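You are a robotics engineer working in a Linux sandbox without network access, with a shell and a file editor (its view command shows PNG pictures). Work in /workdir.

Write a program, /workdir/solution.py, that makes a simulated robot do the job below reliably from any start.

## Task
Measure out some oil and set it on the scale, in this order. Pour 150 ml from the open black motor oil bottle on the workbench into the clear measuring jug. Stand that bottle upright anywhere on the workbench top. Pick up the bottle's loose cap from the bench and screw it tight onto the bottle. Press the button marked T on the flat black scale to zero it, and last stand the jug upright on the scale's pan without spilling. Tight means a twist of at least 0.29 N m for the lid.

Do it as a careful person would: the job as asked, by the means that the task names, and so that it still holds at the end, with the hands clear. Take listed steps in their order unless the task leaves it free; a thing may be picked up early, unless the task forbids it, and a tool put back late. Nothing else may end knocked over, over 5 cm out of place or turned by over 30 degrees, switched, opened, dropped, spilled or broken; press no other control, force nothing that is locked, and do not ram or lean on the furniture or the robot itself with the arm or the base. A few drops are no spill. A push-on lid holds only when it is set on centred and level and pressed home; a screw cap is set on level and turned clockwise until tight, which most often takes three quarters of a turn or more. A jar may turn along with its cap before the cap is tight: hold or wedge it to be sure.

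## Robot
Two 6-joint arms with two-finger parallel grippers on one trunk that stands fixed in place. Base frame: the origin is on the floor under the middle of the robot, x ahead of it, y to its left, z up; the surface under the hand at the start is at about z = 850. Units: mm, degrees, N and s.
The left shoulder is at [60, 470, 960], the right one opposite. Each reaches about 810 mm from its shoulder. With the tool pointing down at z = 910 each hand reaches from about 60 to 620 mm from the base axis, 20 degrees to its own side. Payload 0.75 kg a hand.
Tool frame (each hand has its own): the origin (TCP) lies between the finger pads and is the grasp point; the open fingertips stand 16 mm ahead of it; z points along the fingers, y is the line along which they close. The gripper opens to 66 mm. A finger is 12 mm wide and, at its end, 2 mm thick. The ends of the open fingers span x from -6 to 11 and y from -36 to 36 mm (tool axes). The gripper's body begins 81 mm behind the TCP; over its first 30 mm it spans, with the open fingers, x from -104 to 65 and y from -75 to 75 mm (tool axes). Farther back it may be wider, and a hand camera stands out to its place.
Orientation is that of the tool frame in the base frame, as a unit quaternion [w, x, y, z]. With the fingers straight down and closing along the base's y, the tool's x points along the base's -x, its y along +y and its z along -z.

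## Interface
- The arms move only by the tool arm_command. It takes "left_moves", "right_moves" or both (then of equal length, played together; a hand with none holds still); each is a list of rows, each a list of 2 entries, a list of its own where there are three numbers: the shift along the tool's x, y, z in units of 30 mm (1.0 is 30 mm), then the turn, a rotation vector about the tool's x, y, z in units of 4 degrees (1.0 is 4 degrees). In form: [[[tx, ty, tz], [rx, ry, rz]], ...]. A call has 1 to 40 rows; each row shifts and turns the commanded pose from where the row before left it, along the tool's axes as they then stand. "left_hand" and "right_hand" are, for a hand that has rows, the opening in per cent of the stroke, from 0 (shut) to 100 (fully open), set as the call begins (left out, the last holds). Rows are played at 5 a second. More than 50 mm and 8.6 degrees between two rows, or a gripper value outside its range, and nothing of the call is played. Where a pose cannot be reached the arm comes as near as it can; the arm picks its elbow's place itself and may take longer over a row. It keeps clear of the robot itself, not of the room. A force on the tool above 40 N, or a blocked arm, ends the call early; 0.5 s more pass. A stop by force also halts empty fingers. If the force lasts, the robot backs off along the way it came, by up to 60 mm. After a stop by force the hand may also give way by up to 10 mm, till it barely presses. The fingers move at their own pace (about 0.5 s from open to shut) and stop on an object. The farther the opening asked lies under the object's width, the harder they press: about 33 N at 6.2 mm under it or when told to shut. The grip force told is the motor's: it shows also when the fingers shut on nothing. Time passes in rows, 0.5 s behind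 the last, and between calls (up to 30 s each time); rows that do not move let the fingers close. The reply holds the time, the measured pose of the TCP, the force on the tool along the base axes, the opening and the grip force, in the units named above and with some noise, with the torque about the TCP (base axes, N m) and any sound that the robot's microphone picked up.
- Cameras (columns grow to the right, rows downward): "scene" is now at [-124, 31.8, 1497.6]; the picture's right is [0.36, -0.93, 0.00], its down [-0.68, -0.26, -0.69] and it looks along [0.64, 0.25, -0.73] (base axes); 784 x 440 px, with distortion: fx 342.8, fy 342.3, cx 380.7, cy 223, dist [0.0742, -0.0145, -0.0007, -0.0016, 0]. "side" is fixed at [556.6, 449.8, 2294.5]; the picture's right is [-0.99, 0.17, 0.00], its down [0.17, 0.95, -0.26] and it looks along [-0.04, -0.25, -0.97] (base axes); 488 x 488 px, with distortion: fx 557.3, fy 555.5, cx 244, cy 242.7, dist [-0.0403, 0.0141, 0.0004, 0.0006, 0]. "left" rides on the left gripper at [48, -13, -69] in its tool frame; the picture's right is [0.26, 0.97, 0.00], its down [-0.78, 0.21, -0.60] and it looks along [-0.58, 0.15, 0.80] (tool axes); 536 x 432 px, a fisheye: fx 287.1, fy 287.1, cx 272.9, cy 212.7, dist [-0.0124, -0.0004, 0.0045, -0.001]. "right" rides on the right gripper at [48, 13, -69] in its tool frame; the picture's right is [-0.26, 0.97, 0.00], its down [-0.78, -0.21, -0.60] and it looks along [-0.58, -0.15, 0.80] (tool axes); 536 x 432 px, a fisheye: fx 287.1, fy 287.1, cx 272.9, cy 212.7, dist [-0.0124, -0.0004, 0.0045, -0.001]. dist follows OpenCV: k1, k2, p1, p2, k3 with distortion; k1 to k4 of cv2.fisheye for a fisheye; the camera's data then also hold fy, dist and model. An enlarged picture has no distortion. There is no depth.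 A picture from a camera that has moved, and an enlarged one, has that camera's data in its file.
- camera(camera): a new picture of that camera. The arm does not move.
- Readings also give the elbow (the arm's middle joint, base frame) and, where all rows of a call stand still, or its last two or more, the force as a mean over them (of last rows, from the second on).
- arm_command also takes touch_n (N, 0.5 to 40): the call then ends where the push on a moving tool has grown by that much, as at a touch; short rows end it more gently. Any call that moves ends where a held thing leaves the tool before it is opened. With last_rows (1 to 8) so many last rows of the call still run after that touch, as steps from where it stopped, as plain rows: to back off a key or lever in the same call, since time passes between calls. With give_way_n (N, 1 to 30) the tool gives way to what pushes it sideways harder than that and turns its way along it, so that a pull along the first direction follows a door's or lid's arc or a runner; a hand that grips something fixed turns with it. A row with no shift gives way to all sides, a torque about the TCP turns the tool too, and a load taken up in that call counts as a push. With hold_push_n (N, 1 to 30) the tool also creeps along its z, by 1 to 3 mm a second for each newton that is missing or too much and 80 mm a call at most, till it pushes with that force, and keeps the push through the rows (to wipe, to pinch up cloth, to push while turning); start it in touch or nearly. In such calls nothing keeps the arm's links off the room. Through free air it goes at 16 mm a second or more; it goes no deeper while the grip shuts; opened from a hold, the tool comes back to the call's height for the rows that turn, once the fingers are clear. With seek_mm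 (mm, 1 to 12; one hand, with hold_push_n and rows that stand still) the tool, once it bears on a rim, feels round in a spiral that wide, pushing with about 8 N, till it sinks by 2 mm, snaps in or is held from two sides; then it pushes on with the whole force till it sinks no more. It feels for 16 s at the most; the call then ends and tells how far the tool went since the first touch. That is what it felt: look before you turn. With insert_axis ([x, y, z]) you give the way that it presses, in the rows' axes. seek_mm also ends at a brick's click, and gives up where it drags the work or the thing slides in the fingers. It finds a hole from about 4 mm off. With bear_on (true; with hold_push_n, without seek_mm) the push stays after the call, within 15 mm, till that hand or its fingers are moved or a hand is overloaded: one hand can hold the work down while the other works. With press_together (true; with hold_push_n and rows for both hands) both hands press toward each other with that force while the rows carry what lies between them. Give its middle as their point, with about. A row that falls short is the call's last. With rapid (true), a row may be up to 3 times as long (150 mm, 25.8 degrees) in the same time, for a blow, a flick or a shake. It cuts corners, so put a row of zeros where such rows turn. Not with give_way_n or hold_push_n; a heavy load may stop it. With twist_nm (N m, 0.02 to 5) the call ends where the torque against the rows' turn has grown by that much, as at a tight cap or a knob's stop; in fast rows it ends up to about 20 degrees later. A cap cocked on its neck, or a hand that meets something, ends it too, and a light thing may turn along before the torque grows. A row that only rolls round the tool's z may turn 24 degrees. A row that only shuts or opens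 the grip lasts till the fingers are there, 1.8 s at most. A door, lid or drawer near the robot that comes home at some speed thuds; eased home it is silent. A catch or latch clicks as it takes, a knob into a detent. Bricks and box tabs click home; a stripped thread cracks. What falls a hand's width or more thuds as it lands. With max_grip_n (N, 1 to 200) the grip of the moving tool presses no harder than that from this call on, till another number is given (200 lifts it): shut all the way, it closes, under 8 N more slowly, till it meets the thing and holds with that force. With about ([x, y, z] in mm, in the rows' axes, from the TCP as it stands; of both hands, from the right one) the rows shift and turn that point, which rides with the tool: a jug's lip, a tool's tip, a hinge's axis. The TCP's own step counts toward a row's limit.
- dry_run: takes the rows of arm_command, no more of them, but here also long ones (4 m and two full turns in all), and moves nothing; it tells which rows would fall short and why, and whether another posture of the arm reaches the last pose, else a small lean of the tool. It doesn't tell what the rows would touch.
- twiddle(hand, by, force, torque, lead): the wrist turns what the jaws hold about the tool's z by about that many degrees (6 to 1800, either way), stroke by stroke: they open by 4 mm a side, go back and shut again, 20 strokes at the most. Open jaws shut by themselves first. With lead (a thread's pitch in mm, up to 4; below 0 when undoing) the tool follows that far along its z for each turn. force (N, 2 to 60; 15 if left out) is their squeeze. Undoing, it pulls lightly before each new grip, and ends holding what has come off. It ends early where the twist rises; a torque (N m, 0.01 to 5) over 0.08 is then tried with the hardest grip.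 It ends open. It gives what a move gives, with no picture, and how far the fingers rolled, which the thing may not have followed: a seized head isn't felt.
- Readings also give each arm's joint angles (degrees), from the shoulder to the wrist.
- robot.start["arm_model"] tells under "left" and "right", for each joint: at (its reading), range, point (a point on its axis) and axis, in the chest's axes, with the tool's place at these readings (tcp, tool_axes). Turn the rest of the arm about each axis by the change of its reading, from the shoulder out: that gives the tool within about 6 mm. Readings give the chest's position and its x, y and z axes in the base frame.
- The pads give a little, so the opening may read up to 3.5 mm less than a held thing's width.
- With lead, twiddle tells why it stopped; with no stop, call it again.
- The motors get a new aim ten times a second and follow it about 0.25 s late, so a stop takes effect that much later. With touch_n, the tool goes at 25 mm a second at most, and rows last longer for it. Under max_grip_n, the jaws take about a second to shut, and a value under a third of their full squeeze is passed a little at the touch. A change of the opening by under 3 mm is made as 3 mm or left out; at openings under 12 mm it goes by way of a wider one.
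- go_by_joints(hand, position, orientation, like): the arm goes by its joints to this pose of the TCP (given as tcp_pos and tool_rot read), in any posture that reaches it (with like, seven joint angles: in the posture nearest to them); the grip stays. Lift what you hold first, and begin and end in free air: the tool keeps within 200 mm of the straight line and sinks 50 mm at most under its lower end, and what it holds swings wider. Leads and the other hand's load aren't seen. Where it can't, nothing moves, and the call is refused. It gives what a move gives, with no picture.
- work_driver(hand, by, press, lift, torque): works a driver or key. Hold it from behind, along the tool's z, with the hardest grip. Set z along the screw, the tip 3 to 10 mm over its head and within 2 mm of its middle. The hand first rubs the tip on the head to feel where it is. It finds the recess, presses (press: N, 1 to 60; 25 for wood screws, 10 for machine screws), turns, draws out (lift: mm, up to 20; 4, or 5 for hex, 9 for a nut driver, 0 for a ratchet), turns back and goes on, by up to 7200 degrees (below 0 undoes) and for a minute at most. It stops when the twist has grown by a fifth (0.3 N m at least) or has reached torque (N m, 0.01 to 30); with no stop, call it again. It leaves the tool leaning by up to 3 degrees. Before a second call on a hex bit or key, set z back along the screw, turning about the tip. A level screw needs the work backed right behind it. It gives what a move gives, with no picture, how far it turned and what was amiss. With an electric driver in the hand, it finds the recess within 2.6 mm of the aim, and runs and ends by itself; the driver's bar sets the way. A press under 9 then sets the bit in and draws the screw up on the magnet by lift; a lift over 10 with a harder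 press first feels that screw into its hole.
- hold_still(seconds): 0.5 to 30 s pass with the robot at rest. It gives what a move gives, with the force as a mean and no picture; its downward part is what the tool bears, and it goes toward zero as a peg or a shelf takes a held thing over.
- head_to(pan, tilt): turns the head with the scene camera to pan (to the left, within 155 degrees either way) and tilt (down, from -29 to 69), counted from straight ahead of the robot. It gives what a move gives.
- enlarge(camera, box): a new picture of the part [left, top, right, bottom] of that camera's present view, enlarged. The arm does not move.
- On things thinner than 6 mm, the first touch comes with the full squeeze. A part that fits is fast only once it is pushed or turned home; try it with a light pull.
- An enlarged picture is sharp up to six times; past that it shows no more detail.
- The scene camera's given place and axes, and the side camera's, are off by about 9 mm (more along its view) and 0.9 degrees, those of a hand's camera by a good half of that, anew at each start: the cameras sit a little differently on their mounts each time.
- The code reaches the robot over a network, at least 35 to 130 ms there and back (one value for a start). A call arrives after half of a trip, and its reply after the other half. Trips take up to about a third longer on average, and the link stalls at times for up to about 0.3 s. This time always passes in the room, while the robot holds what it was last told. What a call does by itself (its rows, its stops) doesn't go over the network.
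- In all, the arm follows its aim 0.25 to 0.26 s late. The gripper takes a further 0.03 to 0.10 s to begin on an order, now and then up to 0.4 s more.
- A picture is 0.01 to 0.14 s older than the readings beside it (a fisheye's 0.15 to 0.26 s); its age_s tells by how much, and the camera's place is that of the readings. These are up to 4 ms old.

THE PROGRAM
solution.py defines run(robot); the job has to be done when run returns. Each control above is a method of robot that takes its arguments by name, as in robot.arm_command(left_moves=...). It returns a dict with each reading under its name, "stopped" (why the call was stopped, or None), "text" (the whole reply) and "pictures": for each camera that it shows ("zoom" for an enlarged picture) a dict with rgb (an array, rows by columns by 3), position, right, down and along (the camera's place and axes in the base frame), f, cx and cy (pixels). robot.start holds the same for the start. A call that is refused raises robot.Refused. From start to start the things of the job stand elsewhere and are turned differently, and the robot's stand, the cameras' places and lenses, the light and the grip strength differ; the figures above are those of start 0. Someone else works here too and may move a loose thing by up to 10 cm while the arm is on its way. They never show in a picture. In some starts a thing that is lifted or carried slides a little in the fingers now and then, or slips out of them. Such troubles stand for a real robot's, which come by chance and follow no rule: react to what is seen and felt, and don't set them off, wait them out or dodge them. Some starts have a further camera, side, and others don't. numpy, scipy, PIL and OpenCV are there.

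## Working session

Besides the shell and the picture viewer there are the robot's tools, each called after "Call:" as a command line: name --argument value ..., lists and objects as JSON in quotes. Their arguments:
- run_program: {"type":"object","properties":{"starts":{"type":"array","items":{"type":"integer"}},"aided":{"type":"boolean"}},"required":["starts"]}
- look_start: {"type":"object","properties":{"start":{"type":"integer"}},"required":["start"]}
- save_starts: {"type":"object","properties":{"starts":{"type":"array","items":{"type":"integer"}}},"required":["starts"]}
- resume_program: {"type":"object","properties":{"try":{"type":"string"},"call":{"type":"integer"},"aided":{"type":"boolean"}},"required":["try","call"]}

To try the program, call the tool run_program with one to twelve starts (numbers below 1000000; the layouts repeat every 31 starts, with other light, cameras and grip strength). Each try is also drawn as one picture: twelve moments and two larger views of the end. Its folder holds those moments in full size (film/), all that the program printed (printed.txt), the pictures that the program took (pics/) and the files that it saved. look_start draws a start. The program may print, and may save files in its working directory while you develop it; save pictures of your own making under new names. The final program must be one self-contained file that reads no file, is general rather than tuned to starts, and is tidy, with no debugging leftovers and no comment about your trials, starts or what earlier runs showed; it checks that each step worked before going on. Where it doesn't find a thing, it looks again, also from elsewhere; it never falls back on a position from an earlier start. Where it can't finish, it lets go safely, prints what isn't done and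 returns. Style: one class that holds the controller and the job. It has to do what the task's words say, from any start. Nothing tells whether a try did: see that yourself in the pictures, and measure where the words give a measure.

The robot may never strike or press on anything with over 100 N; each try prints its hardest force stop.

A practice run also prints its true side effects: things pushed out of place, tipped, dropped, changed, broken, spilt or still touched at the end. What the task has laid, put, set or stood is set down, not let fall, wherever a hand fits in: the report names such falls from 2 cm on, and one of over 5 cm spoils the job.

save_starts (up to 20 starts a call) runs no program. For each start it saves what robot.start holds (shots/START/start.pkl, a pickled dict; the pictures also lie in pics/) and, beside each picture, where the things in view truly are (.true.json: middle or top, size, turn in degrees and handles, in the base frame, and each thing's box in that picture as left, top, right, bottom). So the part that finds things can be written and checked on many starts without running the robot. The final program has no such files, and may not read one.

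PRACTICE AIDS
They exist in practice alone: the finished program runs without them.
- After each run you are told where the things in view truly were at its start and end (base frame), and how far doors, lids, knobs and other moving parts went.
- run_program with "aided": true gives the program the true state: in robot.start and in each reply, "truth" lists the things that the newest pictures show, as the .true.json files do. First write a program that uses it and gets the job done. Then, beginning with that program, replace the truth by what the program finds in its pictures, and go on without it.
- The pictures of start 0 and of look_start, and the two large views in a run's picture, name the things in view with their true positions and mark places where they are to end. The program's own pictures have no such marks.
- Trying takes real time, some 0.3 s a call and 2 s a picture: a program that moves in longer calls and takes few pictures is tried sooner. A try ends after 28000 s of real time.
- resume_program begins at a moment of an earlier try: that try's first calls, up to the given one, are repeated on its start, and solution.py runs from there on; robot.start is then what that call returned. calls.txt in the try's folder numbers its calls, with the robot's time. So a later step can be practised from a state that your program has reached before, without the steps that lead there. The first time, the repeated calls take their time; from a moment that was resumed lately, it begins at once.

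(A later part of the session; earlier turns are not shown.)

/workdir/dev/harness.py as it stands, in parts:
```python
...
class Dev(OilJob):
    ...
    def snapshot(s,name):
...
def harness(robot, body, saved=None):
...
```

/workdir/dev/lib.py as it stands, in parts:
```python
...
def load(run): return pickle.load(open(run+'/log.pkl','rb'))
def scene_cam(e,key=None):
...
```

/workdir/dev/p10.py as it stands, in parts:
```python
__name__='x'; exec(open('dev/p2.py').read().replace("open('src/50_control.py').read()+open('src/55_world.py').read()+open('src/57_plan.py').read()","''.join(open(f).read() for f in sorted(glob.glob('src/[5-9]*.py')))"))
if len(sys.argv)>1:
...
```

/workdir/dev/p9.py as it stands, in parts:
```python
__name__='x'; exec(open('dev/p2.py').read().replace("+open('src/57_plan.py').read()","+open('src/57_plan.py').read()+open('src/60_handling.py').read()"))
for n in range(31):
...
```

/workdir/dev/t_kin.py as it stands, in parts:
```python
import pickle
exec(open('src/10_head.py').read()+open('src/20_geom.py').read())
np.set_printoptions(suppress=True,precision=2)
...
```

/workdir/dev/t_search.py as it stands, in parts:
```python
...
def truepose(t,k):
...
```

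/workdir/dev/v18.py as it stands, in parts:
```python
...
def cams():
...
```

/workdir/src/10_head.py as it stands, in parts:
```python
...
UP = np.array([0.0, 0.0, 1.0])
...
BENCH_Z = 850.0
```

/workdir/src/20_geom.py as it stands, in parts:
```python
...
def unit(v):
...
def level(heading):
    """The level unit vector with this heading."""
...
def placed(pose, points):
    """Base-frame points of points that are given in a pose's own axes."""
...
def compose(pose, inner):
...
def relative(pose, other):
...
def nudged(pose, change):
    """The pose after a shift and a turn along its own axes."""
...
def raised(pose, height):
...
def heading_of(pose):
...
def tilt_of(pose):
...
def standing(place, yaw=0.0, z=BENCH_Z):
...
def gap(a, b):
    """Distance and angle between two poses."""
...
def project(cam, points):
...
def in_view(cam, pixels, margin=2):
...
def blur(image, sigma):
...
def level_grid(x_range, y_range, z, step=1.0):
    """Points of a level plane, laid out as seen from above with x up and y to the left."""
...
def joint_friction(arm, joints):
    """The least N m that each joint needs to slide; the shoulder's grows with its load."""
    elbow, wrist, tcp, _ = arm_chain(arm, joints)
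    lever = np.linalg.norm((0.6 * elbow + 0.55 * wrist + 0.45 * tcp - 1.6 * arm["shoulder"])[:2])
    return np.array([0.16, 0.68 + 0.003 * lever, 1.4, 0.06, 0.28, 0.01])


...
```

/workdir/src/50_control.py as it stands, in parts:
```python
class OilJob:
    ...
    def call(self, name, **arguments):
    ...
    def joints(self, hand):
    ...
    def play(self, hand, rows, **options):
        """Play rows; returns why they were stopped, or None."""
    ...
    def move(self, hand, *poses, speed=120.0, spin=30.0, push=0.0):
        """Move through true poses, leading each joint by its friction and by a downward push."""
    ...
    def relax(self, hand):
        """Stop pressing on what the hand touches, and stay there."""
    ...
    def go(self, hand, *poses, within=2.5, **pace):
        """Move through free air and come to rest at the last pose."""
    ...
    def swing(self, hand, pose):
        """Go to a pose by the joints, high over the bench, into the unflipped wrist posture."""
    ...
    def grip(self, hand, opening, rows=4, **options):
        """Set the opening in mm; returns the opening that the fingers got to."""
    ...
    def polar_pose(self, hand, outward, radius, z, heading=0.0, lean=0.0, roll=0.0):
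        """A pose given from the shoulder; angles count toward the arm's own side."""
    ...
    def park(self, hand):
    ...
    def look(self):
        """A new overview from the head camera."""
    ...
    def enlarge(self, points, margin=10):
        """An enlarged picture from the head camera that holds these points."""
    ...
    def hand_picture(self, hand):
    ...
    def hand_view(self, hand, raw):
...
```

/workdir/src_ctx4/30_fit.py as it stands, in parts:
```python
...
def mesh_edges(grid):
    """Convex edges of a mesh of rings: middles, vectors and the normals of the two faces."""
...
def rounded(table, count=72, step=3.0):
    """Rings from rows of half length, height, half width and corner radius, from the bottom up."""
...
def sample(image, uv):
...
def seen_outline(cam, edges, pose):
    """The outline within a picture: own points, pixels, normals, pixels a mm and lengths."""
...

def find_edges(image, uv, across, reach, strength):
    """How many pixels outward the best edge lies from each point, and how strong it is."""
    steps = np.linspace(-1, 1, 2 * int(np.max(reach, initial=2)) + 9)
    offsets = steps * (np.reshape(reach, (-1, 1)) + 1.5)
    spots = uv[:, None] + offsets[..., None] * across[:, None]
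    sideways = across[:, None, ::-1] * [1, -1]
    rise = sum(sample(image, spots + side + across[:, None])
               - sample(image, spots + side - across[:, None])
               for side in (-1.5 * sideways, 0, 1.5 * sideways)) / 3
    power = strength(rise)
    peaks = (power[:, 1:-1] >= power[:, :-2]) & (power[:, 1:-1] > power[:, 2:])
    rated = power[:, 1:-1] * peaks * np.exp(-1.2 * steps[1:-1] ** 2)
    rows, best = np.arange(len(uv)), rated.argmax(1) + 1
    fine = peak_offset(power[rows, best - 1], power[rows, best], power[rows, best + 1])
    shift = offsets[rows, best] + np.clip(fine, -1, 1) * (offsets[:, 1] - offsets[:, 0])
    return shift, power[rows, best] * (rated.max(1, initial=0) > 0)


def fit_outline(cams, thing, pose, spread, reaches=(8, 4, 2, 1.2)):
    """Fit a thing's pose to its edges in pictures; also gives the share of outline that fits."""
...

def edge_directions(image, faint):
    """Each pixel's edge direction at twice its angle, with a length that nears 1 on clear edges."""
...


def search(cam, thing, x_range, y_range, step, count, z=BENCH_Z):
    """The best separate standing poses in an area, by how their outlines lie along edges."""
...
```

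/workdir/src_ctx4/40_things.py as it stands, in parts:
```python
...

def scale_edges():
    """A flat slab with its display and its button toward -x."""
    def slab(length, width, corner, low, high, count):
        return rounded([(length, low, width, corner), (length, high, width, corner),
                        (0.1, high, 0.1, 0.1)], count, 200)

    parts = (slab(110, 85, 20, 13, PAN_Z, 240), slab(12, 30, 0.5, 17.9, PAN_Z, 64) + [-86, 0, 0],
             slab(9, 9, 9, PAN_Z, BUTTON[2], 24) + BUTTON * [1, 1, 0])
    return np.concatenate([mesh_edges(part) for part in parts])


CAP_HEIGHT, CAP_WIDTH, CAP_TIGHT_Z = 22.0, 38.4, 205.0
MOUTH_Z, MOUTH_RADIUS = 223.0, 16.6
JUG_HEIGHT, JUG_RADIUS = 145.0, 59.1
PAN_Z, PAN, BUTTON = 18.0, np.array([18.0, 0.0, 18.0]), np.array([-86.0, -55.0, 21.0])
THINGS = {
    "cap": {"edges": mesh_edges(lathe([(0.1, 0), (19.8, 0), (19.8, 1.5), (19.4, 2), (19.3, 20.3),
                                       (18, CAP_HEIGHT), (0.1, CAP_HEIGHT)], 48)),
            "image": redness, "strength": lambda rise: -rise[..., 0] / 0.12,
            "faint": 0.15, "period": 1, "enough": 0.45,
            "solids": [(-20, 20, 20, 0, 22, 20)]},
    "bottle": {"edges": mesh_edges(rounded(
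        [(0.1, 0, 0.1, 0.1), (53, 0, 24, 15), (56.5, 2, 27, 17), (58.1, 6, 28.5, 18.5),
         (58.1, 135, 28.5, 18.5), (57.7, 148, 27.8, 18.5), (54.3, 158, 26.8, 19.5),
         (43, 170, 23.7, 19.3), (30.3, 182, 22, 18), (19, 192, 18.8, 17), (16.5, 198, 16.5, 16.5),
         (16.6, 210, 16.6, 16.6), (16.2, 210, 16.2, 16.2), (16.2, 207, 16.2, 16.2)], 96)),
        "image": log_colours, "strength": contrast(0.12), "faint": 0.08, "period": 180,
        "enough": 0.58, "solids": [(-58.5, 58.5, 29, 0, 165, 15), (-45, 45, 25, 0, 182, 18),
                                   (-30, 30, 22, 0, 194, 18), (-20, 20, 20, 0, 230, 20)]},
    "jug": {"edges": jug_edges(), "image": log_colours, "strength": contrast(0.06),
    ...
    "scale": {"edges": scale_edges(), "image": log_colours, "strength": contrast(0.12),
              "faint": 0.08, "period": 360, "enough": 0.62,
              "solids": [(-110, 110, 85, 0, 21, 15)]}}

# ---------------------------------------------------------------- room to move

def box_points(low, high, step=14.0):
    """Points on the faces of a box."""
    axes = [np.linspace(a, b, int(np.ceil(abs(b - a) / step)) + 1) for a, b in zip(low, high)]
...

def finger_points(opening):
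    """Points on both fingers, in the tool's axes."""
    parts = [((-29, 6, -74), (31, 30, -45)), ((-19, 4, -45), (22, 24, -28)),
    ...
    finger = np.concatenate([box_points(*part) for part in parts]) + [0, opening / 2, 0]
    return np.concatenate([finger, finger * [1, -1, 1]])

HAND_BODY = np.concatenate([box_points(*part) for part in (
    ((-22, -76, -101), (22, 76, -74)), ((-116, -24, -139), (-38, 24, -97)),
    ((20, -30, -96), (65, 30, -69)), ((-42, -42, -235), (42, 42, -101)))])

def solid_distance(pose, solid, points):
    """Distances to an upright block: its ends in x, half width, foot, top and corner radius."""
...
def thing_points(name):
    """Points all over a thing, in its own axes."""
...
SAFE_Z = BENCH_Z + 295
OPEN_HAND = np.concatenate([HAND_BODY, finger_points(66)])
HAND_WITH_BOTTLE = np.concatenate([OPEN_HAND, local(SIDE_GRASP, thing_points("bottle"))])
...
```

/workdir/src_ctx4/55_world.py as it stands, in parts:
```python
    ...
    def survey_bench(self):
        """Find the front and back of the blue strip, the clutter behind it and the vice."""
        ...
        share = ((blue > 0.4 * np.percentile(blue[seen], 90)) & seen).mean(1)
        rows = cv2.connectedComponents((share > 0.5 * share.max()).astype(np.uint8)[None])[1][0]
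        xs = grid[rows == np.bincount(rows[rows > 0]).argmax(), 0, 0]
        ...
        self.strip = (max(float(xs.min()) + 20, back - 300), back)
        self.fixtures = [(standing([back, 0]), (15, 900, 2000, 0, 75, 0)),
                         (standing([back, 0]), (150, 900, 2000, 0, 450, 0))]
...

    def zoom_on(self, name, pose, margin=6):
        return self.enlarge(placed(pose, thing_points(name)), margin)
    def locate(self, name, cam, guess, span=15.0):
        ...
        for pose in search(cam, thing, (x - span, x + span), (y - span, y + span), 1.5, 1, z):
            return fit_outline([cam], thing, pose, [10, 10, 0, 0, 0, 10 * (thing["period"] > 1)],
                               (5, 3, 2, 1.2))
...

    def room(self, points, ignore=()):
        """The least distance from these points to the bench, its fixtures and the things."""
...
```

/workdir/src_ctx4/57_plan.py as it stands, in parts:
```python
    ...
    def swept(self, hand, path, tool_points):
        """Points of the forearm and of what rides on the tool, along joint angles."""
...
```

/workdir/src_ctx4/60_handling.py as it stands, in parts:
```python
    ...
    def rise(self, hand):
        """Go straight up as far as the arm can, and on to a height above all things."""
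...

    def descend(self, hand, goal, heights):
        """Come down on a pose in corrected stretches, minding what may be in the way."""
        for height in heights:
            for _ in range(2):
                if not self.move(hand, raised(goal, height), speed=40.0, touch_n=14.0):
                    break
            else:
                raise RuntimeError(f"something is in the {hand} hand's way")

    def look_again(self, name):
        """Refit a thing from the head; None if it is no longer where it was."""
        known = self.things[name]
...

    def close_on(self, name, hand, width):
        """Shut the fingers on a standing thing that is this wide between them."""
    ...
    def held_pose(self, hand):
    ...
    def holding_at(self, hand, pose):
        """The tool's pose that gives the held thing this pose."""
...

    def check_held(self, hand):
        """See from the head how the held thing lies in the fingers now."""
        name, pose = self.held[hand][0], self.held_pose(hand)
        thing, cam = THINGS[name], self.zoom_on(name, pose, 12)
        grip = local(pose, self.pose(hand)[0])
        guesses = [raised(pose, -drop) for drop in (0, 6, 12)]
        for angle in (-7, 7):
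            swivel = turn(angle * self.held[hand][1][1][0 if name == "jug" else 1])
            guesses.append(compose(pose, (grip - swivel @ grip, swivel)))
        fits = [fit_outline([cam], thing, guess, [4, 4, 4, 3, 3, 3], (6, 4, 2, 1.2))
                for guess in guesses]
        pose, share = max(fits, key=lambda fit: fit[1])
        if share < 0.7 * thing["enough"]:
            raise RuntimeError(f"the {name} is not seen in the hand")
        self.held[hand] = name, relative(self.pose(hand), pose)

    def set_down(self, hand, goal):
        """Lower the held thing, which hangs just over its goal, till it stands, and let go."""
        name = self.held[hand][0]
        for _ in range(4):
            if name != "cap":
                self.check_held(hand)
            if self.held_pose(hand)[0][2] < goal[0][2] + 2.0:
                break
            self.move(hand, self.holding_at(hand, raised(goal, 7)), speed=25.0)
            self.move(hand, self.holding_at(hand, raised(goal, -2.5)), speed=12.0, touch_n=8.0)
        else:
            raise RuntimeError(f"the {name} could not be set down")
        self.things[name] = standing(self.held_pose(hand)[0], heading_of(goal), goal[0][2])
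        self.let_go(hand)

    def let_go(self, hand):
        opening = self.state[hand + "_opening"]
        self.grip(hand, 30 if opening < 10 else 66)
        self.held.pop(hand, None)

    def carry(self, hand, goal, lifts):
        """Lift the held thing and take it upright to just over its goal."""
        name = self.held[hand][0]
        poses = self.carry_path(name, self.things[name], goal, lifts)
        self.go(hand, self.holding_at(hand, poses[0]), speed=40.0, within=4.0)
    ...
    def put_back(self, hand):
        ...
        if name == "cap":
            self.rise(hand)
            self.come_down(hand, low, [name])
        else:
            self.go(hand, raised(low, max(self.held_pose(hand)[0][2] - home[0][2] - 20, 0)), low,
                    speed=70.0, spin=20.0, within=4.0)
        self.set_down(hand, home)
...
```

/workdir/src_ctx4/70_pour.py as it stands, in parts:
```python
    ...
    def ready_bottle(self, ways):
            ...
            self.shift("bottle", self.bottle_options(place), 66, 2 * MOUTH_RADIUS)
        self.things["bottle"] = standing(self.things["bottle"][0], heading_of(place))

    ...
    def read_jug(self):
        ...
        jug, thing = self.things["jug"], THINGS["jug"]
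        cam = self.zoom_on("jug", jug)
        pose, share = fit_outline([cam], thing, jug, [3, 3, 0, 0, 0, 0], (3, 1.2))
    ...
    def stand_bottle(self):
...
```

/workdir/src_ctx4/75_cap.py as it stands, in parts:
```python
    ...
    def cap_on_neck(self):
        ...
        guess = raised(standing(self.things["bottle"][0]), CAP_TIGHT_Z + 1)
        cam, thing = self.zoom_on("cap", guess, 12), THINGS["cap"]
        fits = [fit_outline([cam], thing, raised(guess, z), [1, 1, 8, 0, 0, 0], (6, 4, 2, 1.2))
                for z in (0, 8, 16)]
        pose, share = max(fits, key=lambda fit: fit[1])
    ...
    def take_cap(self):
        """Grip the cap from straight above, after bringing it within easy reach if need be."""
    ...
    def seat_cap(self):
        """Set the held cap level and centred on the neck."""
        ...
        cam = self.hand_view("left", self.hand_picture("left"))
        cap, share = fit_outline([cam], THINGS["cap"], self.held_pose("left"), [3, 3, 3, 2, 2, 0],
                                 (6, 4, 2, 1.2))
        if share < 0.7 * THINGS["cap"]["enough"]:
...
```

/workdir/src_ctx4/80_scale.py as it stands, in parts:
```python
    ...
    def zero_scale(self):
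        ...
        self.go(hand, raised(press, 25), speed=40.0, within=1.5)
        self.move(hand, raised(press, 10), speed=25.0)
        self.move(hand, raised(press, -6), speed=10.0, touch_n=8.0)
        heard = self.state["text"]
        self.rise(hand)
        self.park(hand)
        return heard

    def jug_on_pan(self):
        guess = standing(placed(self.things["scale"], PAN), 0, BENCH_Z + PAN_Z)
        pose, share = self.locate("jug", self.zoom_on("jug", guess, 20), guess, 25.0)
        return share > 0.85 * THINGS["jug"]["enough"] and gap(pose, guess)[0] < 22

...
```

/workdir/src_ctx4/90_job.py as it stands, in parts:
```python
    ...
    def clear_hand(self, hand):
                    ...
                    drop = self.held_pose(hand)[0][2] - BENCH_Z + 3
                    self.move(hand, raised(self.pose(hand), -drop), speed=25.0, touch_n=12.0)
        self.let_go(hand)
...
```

View /workdir/view/a.png

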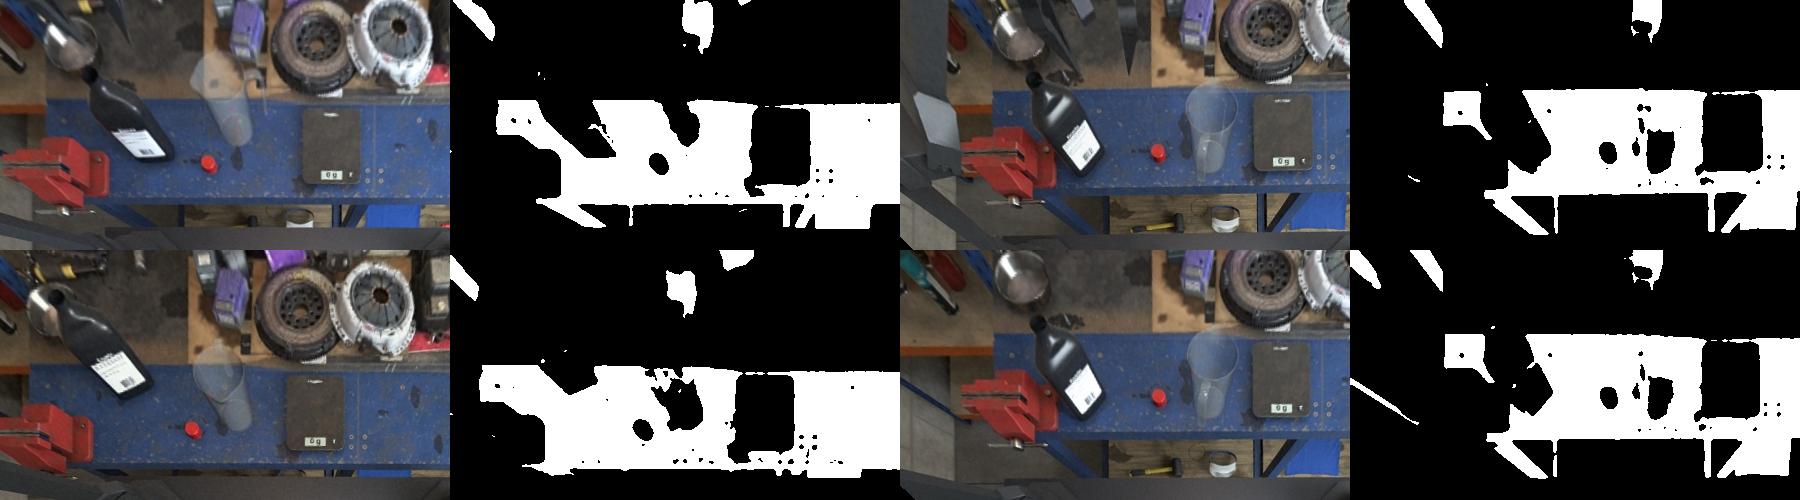

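```bash
cd /workdir; cat > dev/sub.py <<'EOF'
def sub(path, old, new):
    path='/workdir/src/'+path; s=open(path).read(); assert s.count(old)==1, (path, old, s.count(old)); open(path,'w').write(s.replace(old,new))
def between(path, start, end, new):
    path='/workdir/src/'+path; s=open(path).read(); a=s.index(start); b=len(s) if end is None else s.index(end,a+1); open(path,'w').write(s[:a]+new+s[b:])
EOF
python3 - <<'EOF'
exec(open('dev/sub.py').read())
sub('20_geom.py','[0.16, 0.68 + 0.003 * lever, 1.4, 0.06, 0.28, 0.01]','[0.22, 0.75 + 0.0033 * lever, 1.55, 0.07, 0.32, 0.01]')
sub('20_geom.py','"""The least N m that each joint needs','"""The N m that each joint needs')
between('55_world.py','        rows = cv2.connectedComponents','        self.fixtures = [','''        sums = np.r_[0, np.cumsum(share)]
        rows = np.arange(10, len(share) - 100)
        filled = (sums[rows + 100] - sums[rows]) / 100
        sudden = (sums[rows + 10] - 2 * sums[rows] + sums[rows - 10]) / 10
        back = float(grid[rows[np.argmax(filled + 0.3 * sudden)], 0, 0])
        self.strip = (back - 280, back)
''')
between('40_things.py','def scale_edges','CAP_HEIGHT, CAP_WIDTH','''def scale_edges():
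    """The rims of a flat slab, of its display and of its button, which lie toward -x."""
    def rim(length, width, corner, z, count):
        return rounded([(length - 4, z - 0.5, width - 4, 0.1), (length, z, width, corner),
                        (0.1, z, 0.1, 0.1)], count, 200)

    parts = (rim(110, 85, 20, PAN_Z, 240), rim(12, 30, 0.5, PAN_Z, 64) + DISPLAY * [1, 1, 0],
             rim(9, 9, 9, BUTTON[2], 24) + BUTTON * [1, 1, 0])
    return np.concatenate([mesh_edges(part) for part in parts])


def lit_display(shades):
    """Whether a scale is much brighter at its display than around it."""
    spots = DISPLAY + level_grid((-9, 9), (-27, 27), 0, 3.0)
    return np.median(shades(spots)) > 1.6 * np.median(shades(spots + [32, 0, 0]))


def black_body(shades):
    """Whether a bottle is much darker below its shoulder than the bench round its foot."""
    around = level(np.arange(0, 360, 5))[None]
    body = around * [40, 12, 0] + UP * np.arange(120, 160, 5)[:, None, None]
    return np.percentile(shades(body), 30) < 0.8 * np.median(shades(around * [95, 70, 0]))


''')
sub('40_things.py','PAN_Z, PAN, BUTTON = 18.0, np.array([18.0, 0.0, 18.0]), np.array([-86.0, -55.0, 21.0])\n','PAN_Z = 18.0\nPAN, DISPLAY, BUTTON = np.array([[18, 0, PAN_Z], [-86, 0, PAN_Z], [-86, -55, PAN_Z + 3]])\n')
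EOF
python3 dev/v18.py; cat > dev/v19.py <<'EOF'
__name__='x'; exec(open('dev/v18.py').read()); exec(open('dev/t_search.py').read())
def shades(cam,pose):
    g=blur(cam['rgb'].max(-1),1.0); return lambda P: sample(g,project(cam,placed(pose,P)))
for n,cam,T in cams():
    q=truepose(T,'scale'); cx=q[0][0]-50; f=search(cam,THINGS['scale'],(cx-90,cx+230),(-520,700),5,3)
    print(n,[(int(gap(p,q)[0]),int(gap(p,q)[1])) for p in f[:2]],end=' | ')
print()
for r in sorted(glob.glob('runs/013_*')):
    L=load(r); e=[e for e in L if e[1]=='over'][0]; k='scale'; q=truepose(e[4],k); z=scene_cam([e for e in L if e[1]==k][0]); out=[]
    for c in (q[0]+[6,5,0],q[0]+[50,40,0],q[0]+[25,0,0]):
        p=search(z,THINGS[k],(c[0]-14,c[0]+14),(c[1]-14,c[1]+14),2,1)[0]; p,sh=fit_outline([z],THINGS[k],p,[10,10,0,0,0,10*(k!='cap')],(5,3,2,1.2)); out.append((round(gap(p,q)[0],1),round(gap(p,q)[1],1),round(sh,2),lit_display(shades(z,p))))
    k='bottle'; q=truepose(e[4],k); z=scene_cam([e for e in L if e[1]==k][0]); p=search(z,THINGS[k],(q[0][0]-14,q[0][0]+14),(q[0][1]-14,q[0][1]+14),2,1)[0]; S=shades(z,p)
    around = level(np.arange(0, 360, 5))[None]; body = around * [40, 12, 0] + UP * np.arange(120, 160, 5)[:, None, None]
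    print(r,np.array(out).tolist(),np.percentile(S(body),[30,50]),np.median(S(around*[95,70,0])))
EOF
python3 dev/v19.py
```

```text
s0 350 [-92. 188.] 4 | s1 300 [-99. 181.] 4 | s2 350 [-89. 191.] 4 | s3 300 [-99. 181.] 4 | s4 350 [-89. 191.] 4 | s5 350 [-86. 194.] 4 | s6 350 [-74. 206.] 4 | s7 350 [-95. 185.] 4 | s8 350 [-101.  179.] 4 | s9 350 [-101.  179.] 4 | s10 350 [-62. 218.] 4 | s11 350 [-98. 182.] 4 | s12 350 [-95. 185.] 4 | s13 300 [-75. 205.] 4 | s14 350 [-83. 197.] 4 | s15 350 [-74. 206.] 4 | s16 300 [-78. 202.] 4 | s17 400 [-100.  180.] 4 | s18 350 [-62. 218.] 4 | s19 450 [-75. 205.] 6 | s20 450 [-63. 217.] 6 | s21 300 [-63. 217.] 4 | s22 350 [-83. 197.] 4 | s23 450 [-102.  178.] 6 | s24 350 [-92. 188.] 4 | s25 300 [-108.  172.] 4 | s26 350 [-74. 206.] 4 | s27 350 [-95. 185.] 4 | s28 450 [-90. 190.] 6 | s29 350 [-80. 200.] 4 | s30 450 [-81. 199.] 4 | 100 350 [-92. 188.] 4 | 101 350 [-86. 194.] 4 | 103 350 [-95. 185.] 4 | 106 300 [-87. 193.] 4 | 110 400 [-85. 195.] 6 | 114 300 [-78. 202.] 4 | s0 [(15, 0), (47, 0)] | s1 [(5, 0), (45, 0)] | s2 [(10, 0), (46, 0)] | s3 [(15, 0), (50, 0)] | s4 [(0, 0), (45, 0)] | s5 [(10, 0), (35, 0)] | s6 [(11, 0), (53, 89)] | s7 [(7, 0), (50, 0)] | s8 [(15, 0), (55, 0)] | s9 [(11, 0), (50, 0)] | s10 [(29, 0), (76, 89)] | s11 [(11, 0), (50, 0)] | s12 [(7, 0), (45, 0)] | s13 [(15, 0), (35, 0)] | s14 [(10, 0), (51, 89)] | s15 [(14, 0), (35, 0)] | s16 [(7, 0), (40, 0)] | s17 [(10, 0), (845, 90)] | s18 [(11, 0), (40, 0)] | s19 [(11, 0), (925, 180)] | s20 [(25, 0), (920, 180)] | s21 [(20, 0), (40, 0)] | s22 [(15, 0), (47, 0)] | s23 [(10, 0), (551, 140)] | s24 [(10, 0), (586, 90)] | s25 [(36, 0), (660, 130)] | s26 [(14, 0), (591, 140)] | s27 [(15, 0), (55, 0)] | s28 [(18, 0), (935, 180)] | s29 [(11, 0), (35, 0)] | s30 [(7, 0), (40, 0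)] | 100 [(5, 0), (45, 0)] | 101 [(0, 0), (40, 0)] | 103 [(11, 0), (50, 0)] | 106 [(5, 0), (40, 0)] | 110 [(5, 0), (585, 140)] | 114 [(5, 0), (35, 0)] | 
runs/013_start14 [[8.8, 0.3, 0.73, 1.0], [49.5, 89.8, 0.44, 0.0], [19.2, 179.9, 0.51, 0.0]] [50.27 77.05] 95.67972
runs/013_start17 [[6.8, 0.4, 0.72, 1.0], [62.7, 89.2, 0.33, 0.0], [40.4, 179.4, 0.57, 0.0]] [59.49 66.66] 111.91638
runs/013_start20 [[3.3, 0.0, 0.72, 1.0], [61.5, 90.1, 0.39, 0.0], [14.4, 179.8, 0.52, 0.0]] [48.48 53.83] 96.90482
runs/013_start22 [[5.3, 0.5, 0.71, 1.0], [65.7, 173.1, 0.23, 0.0], [30.3, 179.1, 0.38, 0.0]] [45.27 66.51] 98.87512
runs/013_start23 [[4.6, 0.5, 0.58, 1.0], [61.3, 177.1, 0.28, 0.0], [14.3, 179.9, 0.43, 0.0]] [59.22 67.97] 113.142555
runs/013_start25 [[1.2, 0.1, 0.68, 1.0], [63.3, 91.2, 0.31, 0.0], [11.6, 179.8, 0.44, 0.0]] [60.82 69.71] 101.1948
runs/013_start3 [[3.1, 0.3, 0.73, 1.0], [44.5, 90.1, 0.4, 0.0], [13.2, 180.0, 0.37, 0.0]] [44.84 49.29] 82.31684
runs/013_start7 [[4.4, 0.1, 0.64, 1.0], [63.0, 90.2, 0.27, 0.0], [29.8, 179.3, 0.43, 0.0]] [44.13 48.02] 114.04108
```

```bash
cd /workdir; python3 - <<'EOF'
exec(open('dev/sub.py').read())
# hidden outline points
sub('30_fit.py','''def find_edges(''','''def hidden(cam, points):
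    """Which points lie behind the camera's blockers."""
    blockers = cam.get("blockers", np.empty((0, 3))) - cam["p"]
    sights = points - cam["p"]
    depths = unit(sights) @ blockers.T
    return (((blockers ** 2).sum(1) - depths ** 2 < 11 ** 2)
            & (depths < np.linalg.norm(sights, axis=1)[:, None] - 8)).any(1)


def find_edges(''')
between('30_fit.py','def fit_outline(','def edge_directions(','''def fit_outline(cam, thing, pose, spread, reaches=(6, 4, 2, 1.2)):
    """Fit a thing's pose to its edges in a picture; also gives the share of outline that fits."""
    image = thing["image"](cam["rgb"])
    spread, change, share = np.array(spread, float), np.zeros(6), 0.0
    free = np.flatnonzero(spread > 0)
    for reach in reaches:
        now = nudged(pose, change)
        points, uv, across, scale, lengths = seen_outline(cam, thing["edges"], now)
        if len(uv) < 8:
            return pose, 0.0
        shift, power = find_edges(image, uv, across, reach * scale, thing["strength"])
        moves = [project(cam, placed(nudged(pose, change + 0.1 * step), points)) - uv
                 for step in np.eye(6)[free]]
        slopes, misses = 10 * (np.array(moves) * across).sum(-1).T / scale[:, None], shift / scale
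        shown = lengths * ~hidden(cam, placed(now, points))
        trust, step = shown * np.clip(power, 0, 1), np.zeros(len(free))
        for width in reach * np.array([1.0, 0.6, 0.4, 0.3, 0.25, 0.25]):
            w = trust / (1 + ((misses - slopes @ step) / width) ** 2) ** 2 / 2
            step = np.linalg.solve((slopes.T * w) @ slopes + np.diag(spread[free] ** -2),
                                   (slopes.T * w) @ misses - change[free] / spread[free] ** 2)
        change[free] += step
        share = trust @ (np.abs(misses - slopes @ step) < 0.7) / max(shown.sum(), lengths.sum() / 2)
    return nudged(pose, change), float(share)


''')
sub('40_things.py','''"faint": 0.08, "period": 360, "enough": 0.62,''','''"faint": 0.08, "period": 360, "enough": 0.45, "looks": lit_display,''')
sub('40_things.py','''        "enough": 0.58, "solids": [(-58.5, 58.5, 29, 0, 165, 15), (-45, 45, 25, 0, 182, 18),
                                   (-30, 30, 22, 0, 194, 18), (-20, 20, 20, 0, 230, 20)]},''','''        "enough": 0.52, "looks": black_body,
        "solids": [(-58.5, 58.5, 29, 0, 165, 15), (-45, 45, 25, 0, 182, 18),
                   (-30, 30, 22, 0, 194, 18), (-20, 20, 20, 0, 230, 20)]},''')
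sub('40_things.py','''

# ---------------------------------------------------------------- room to move
''','''

def refit(name, cam, pose):
    """The pose of a standing thing close to a guess, and how well it fits; 1 is enough."""
    thing = THINGS[name]
    pose, share = fit_outline(cam, thing, pose, [8, 8, 0, 0, 0, 6 * (thing["period"] > 1)])
    shades = blur(cam["rgb"].max(-1), 1.0)
    if "looks" in thing and not thing["looks"](
            lambda points: sample(shades, project(cam, placed(pose, points)))):
        share /= 2
    return pose, share / thing["enough"]


def locate(name, cam, guess, span=15.0):
    """Like refit, for a guess that is farther off and may be turned any way."""
    x, y, z = guess[0]
    found = search(cam, THINGS[name], (x - span, x + span), (y - span, y + span), 1.5, 1, z)
    return refit(name, cam, found[0]) if found else (guess, 0.0)


# ---------------------------------------------------------------- room to move
''')
between('55_world.py','    def zoom_on(','    def room(','''    def zoom_on(self, name, pose, margin=10):
        """An enlarged picture of a thing, with the points of the arms and the bottle before it."""
        cam = self.enlarge(placed(pose, thing_points(name)), margin)
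        parts = [self.swept(hand, [self.joints(hand) + self.errors[hand][:6]],
                            hand_points(self.state[hand + "_opening"])) for hand in HANDS]
        bottle = self.bottle_pose()
        if name != "bottle" and bottle is not None and np.ptp(
                [bottle[0][:2], pose[0][:2]], axis=0).max() > 20:
            parts.append(placed(bottle, thing_points("bottle")))
        blockers = np.concatenate(parts)
        return dict(cam, blockers=blockers[in_view(cam, project(cam, blockers), -20)])

    def bottle_pose(self):
        for hand, (name, _) in self.held.items():
            if name == "bottle":
                return self.held_pose(hand)
        return self.things.get("bottle")

    def find_with_head(self, name):
        x_range = (self.strip[0] - 10, self.strip[1] + 40)
        guesses = search(self.look(), THINGS[name], x_range, (-520, 700), 5.0, 4)
        return [locate(name, self.zoom_on(name, guess), guess) for guess in guesses]

    def find_with_hand(self, name, hand, outward):
        self.swing(hand, self.polar_pose(hand, outward, 400, BENCH_Z + 290))
        cam = self.hand_view(hand, self.hand_picture(hand))
        self.park(hand)
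        x_range, y = (self.strip[0] - 10, self.strip[1] + 40), cam["p"][1]
        guesses = search(cam, THINGS[name], x_range, (y - 250, y + 250), 4.0, 4)
        return [locate(name, cam, guess) for guess in guesses]

    def look_again(self, name):
        """Refit a thing from the head; None if it is not seen where it was."""
        known = self.things[name]
        pose, fit = refit(name, self.zoom_on(name, known), known)
        return pose if fit >= 0.9 and gap(pose, known)[0] < 9 else None

    def find(self, name):
        """Find a thing: where it last was, else from the head, and failing that from the hands."""
        pose = self.look_again(name) if name in self.things else None
        looks = [lambda: self.find_with_head(name)] * 2
        looks += [lambda h=hand, o=outward: self.find_with_hand(name, h, o)
                  for hand in HANDS if hand not in self.held for outward in (-50, -20, 10)]
        while pose is None:
            if not looks:
                raise RuntimeError(f"the {name} was not found")
            best, fit = max(looks.pop(0)(), key=lambda entry: entry[1], default=(None, 0.0))
            pose = best if fit >= 1 else None
        self.things[name] = pose
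        return pose

    def refresh(self, *names):
        """Bring the places of standing things up to date, as far as the head can see them."""
        for name in names:
            pose = self.look_again(name)
            if pose is None:
                pose, fit = max(self.find_with_head(name), key=lambda entry: entry[1])
                if fit < 1:
                    continue
            self.things[name] = pose

    def look_down_at(self, name, hand):
        """Make sure of a thing that a hand is over, and refit it from that hand if it can."""
        from_head = self.look_again(name)
        known = from_head or self.things[name]
        pose, fit = refit(name, self.hand_view(hand, self.hand_picture(hand)), known)
        if fit < (0.8 if from_head else 1.15) or gap(pose, known)[0] > 7:
            pose = from_head
        if pose is None:
            raise RuntimeError(f"the {name} is no longer where it was")
        self.things[name] = pose
        return pose

''')
sub('40_things.py','''def finger_points(opening):
    """Points on both fingers, in the tool's axes."""''','''def hand_points(opening):
    """Points on the gripper's body and both fingers, in the tool's axes."""''')
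between('40_things.py','''    return np.concatenate([finger, finger * [1, -1, 1]])''','def solid_distance','''    body = [((-22, -76, -101), (22, 76, -74)), ((-116, -24, -139), (-38, 24, -97)),
            ((20, -30, -96), (65, 30, -69)), ((-42, -42, -235), (42, 42, -101))]
    return np.concatenate([finger, finger * [1, -1, 1]] + [box_points(*part) for part in body])


''')
sub('40_things.py','OPEN_HAND = np.concatenate([HAND_BODY, finger_points(66)])','OPEN_HAND = hand_points(66)')
between('60_handling.py','    def descend(','    def close_on(','''    def descend(self, hand, goal, heights):
        """Come down on a pose in corrected stretches; the soft arm stays back where it is met."""
        for height in heights:
            stop = raised(goal, height)
            self.move(hand, stop, speed=40.0)
            if (1.5 if height == 0 else 3.5) < gap(self.pose(hand), stop)[0] < 9:
                self.move(hand, stop, speed=40.0)
            if gap(self.pose(hand), stop)[0] > 6:
                raise RuntimeError(f"something is in the {hand} hand's way")

''')
between('60_handling.py','    def check_held(','    def carry(','''    def check_held(self, hand):
        """See from the head how the held thing has slid or swivelled between the pads."""
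        (name, lie), tool = self.held[hand], self.pose(hand)
        cam = self.zoom_on(name, self.held_pose(hand))
        edges = THINGS[name]["edges"] @ lie[1].T
        edges[:, 0] += lie[0]
        guesses = [raised(tool, -drop) for drop in (0, 7, 14)]
        guesses += [nudged(tool, np.array([0, 0, 0, 0, angle, 0])) for angle in (-7, 7)]
        fits = [fit_outline(cam, dict(THINGS[name], edges=edges), guess, [4, 1.5, 4, 1.5, 3, 1.5])
                for guess in guesses]
        pose, share = max(fits, key=lambda fit: fit[1] + 0.04 * (fit is fits[0]))
        if share < 0.7 * THINGS[name]["enough"]:
            raise RuntimeError(f"the {name} is not seen in the hand")
        self.held[hand] = name, relative(tool, compose(pose, lie))

    def set_down(self, hand, goal):
        """Lower the held thing, which hangs just over its goal, till it stands, and let go."""
        name = self.held[hand][0]
        for _ in range(3):
            if name != "cap":
                self.check_held(hand)
            self.go(hand, self.holding_at(hand, raised(goal, 8)), speed=25.0)
            for depth in (4, 8, 12):
                self.move(hand, self.holding_at(hand, raised(goal, -depth)), speed=12.0)
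                height = self.held_pose(hand)[0][2] - goal[0][2]
                if height > 3.5 - depth:
                    break
            if height < 6:
                break
        else:
            raise RuntimeError(f"the {name} could not be set down")
        self.things[name] = standing(self.held_pose(hand)[0], heading_of(goal), goal[0][2])
        self.relax(hand)
        self.let_go(hand)

    def let_go(self, hand):
        self.grip(hand, 30 if self.state[hand + "_opening"] < 10 else 66)
        self.held.pop(hand, None)

''')
sub('60_handling.py','''        self.rise(hand)
        self.park(hand)

    def bottle_options''','''        self.rise(hand)
        self.park(hand)
        self.find(name)

    def bottle_options''')
sub('70_pour.py','''        self.things["bottle"] = standing(self.things["bottle"][0], heading_of(place))''','''        if gap(self.things["bottle"], place)[1] > 90:
            self.things["bottle"] = compose(self.things["bottle"], standing([0, 0], 180, 0))''')
sub('70_pour.py','fit_outline([cam], thing','fit_outline(cam, thing')
sub('70_pour.py','cam = self.zoom_on("jug", jug)','cam = self.zoom_on("jug", jug, 6)')
sub('75_cap.py','''        cam, thing = self.zoom_on("cap", guess, 12), THINGS["cap"]
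        fits = [fit_outline([cam], thing, raised(guess, z), [1, 1, 8, 0, 0, 0], (6, 4, 2, 1.2))
                for z in (0, 8, 16)]''','''        cam, thing = self.zoom_on("cap", guess), THINGS["cap"]
        fits = [fit_outline(cam, thing, raised(guess, z), [1, 1, 8, 0, 0, 0]) for z in (0, 8, 16)]''')
sub('75_cap.py','''fit_outline([cam], THINGS["cap"], self.held_pose("left"), [3, 3, 3, 2, 2, 0],
                                 (6, 4, 2, 1.2))''','''fit_outline(cam, THINGS["cap"], self.held_pose("left"), [3, 3, 3, 2, 2, 0])''')
sub('80_scale.py','''        self.move(hand, raised(press, 10), speed=25.0)
        self.move(hand, raised(press, -6), speed=10.0, touch_n=8.0)
        heard = self.state["text"]
        self.rise(hand)
        self.park(hand)
        return heard
''','''        self.go(hand, raised(press, 9), speed=25.0, within=1.5)
        for depth in (5, 6, 7, 8):
            self.move(hand, raised(press, -depth), speed=12.0)
            if "click" in self.state["text"]:
                break
        else:
            raise RuntimeError("the scale's button did not click")
        self.rise(hand)
        self.park(hand)
''')
sub('80_scale.py','''        pose, share = self.locate("jug", self.zoom_on("jug", guess, 20), guess, 25.0)
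        return share > 0.85 * THINGS["jug"]["enough"] and gap(pose, guess)[0] < 22''','''        pose, fit = locate("jug", self.zoom_on("jug", guess, 20), guess, 25.0)
        return fit > 0.85 and gap(pose, guess)[0] < 22''')
sub('90_job.py','''                    self.move(hand, raised(self.pose(hand), -drop), speed=25.0, touch_n=12.0)''','''                    self.move(hand, raised(self.pose(hand), -drop), speed=25.0)
                    self.relax(hand)''')
EOF
cat >> dev/full.py <<'EOF'
_refit=refit
def refit(name,cam,pose):
    r=_refit(name,cam,pose); print(f"   ~ refit {name} {'hand' if cam['fisheye'] else 'head'} fit={r[1]:.2f} moved={gap(r[0],pose)[0]:.1f},{gap(r[0],pose)[1]:.1f} at {r[0][0][:2]}"); return r
EOF
cat > dev/e16.py <<'EOF'
def body(d):
    h='left'; d.survey_bench(); d.find('bottle'); d.take_cap(); d.seat_cap(); d.snapshot('seated')
    def show(w):
        d.call('hold_still',seconds=0.6); M=np.array(d.state['left_moment']); p,R=d.pose(h); d.look(); T=d.truth
        print('ID',w,'q6',d.joints(h)[5],'tw %.2f'%(M@R[:,2]),'p',p,'tilt %.1f'%(180-tilt_of((p,R))),'F',d.state['left_contact_force'],'cap',T['lid']['centre'],T['lid']['yaw'],'bot',T['motor oil bottle']['centre'],T['motor oil bottle']['yaw'],T['motor oil bottle']['tilt'])
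    show('seated'); d.move(h,raised(d.pose(h),-2),speed=3.0,push=10); show('pushed')
    for a in (60,60,60,30,20,10,10,10,10,10,10,10,10):
        n=int(a/8)+1; d.play(h,[[[0,0,0],[0,0,a/n/4]]]*n); show(a)
    d.relax(h); show('relaxed'); d.let_go(h); show('open'); d.rise(h)
def run(robot): harness(robot, body, '/workdir/runs/020_start106/stand_bottle.pkl')
EOF
dev/b.sh dev/e16.py
```

```text
built
```

Call:
resume_program --try "020_start106" --call 169 --aided true

```text
start 106: the program ran to its end; ended at 357 s after 105 calls; force stops 0; side effects: none; picture: runs/024_start106/film.png
truly, at the start (base frame, mm): motor oil bottle middle [437.0, 499.0, 961.0], turned 116.0 degrees; measuring jug middle [366.0, 196.0, 922.0], turned 5.0 degrees; parts scale tare button middle [264.0, -95.0, 869.0], slid to -0.0 (shut 0.0, open 2.0); parts scale pan top [368.0, -40.0, 868.0], turned -90.0 degrees; lid middle [300.0, 320.0, 861.0], turned -90.0 degrees; spare purple pack release button middle [553.0, -652.0, 892.0], slid to -0.0 (shut 0.0, open 3.0); battery terminal clamp middle [582.0, -408.0, 859.0], turned -98.0 degrees; terminal clamp bolt middle [581.0, -388.0, 861.0], turned to -0.0 degrees (shut 0.0, open 720.0); red box flap middle [577.0, -390.0, 851.0], turned -90.0 degrees; round cream release button middle [624.0, -386.0, 900.0], slid to -0.0 (shut 0.0, open 4.0); plastic tag middle [531.0, -269.0, 851.0], turned -90.0 degrees; spare purple pack middle [600.0, -645.0, 875.0], turned -82.0 degrees
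truly, at the end (base frame, mm): motor oil bottle middle [416.0, 304.0, 961.0], turned 83.0 degrees; measuring jug middle [366.0, 196.0, 922.0], turned 5.0 degrees; workbench top top [730.0, -170.0, 850.0], turned -90.0 degrees; parts scale tare button middle [264.0, -95.0, 869.0], slid to -0.0 (shut 0.0, open 2.0); parts scale pan top [368.0, -40.0, 868.0], turned -90.0 degrees; lid middle [416.0, 304.0, 1066.0], turned 106.0 degrees; purple battery pack release button middle [623.0, 216.0, 895.0], slid to -0.0 (shut 0.0, open 3.0); small washer middle [524.0, 160.0, 853.0], turned -90.0 degrees; black card end middle [565.0, 168.0, 853.0], turned to 0.0 degrees (shut 0.0, open 150.0); cover bolt middle [609.0, 125.0, 884.0], turned -90.0 degrees; purple battery pack middle [669.0, 206.0, 878.0], turned -102.0 degrees; cover bolt middle [520.0, 36.0, 884.0], turned -90.0 degrees; flattened wiper sleeve middle [630.0, 166.0, 853.0], turned -90.0 degrees; spare purple pack release button middle [553.0, -652.0, 892.0], slid to -0.0 (shut 0.0, open 3.0); spare cover bolt middle [530.0, 590.0, 863.0], turned -90.0 degrees; grey voltage converter middle [746.0, 271.0, 881.0], turned -82.0 degrees
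truly, parts that move: parts scale tare button slides from 0 (shut) to 2 (open) mm: -0 at the start, -0 to -0 on the way, -0 at the end; spare purple pack release button slides from 0 (shut) to 3 (open) mm: -0 at the start, -0 to -0 on the way, -0 at the end; terminal clamp bolt turns from 0 (shut) to 720 (open) degrees: -0 at the start, -0 to -0 on the way, -0 at the end; round cream release button slides from 0 (shut) to 4 (open) mm: -0 at the start, -0 to -0 on the way, -0 at the end; vice jaw slides from 0 (shut) to 80 (open) mm: 0 at the start, 0 to 0 on the way, 0 at the end; vice screw bar turns from 0 (shut) to 200 (open) degrees: 0 at the start, 0 to 0 on the way, 0 at the end; purple battery pack release button slides from 0 (shut) to 3 (open) mm: -0 at the start, -0 to -0 on the way, -0 at the end; black card end turns from 0 (shut) to 150 (open) degrees: 0 at the start, 0 to 0 on the way, 0 at the end
```

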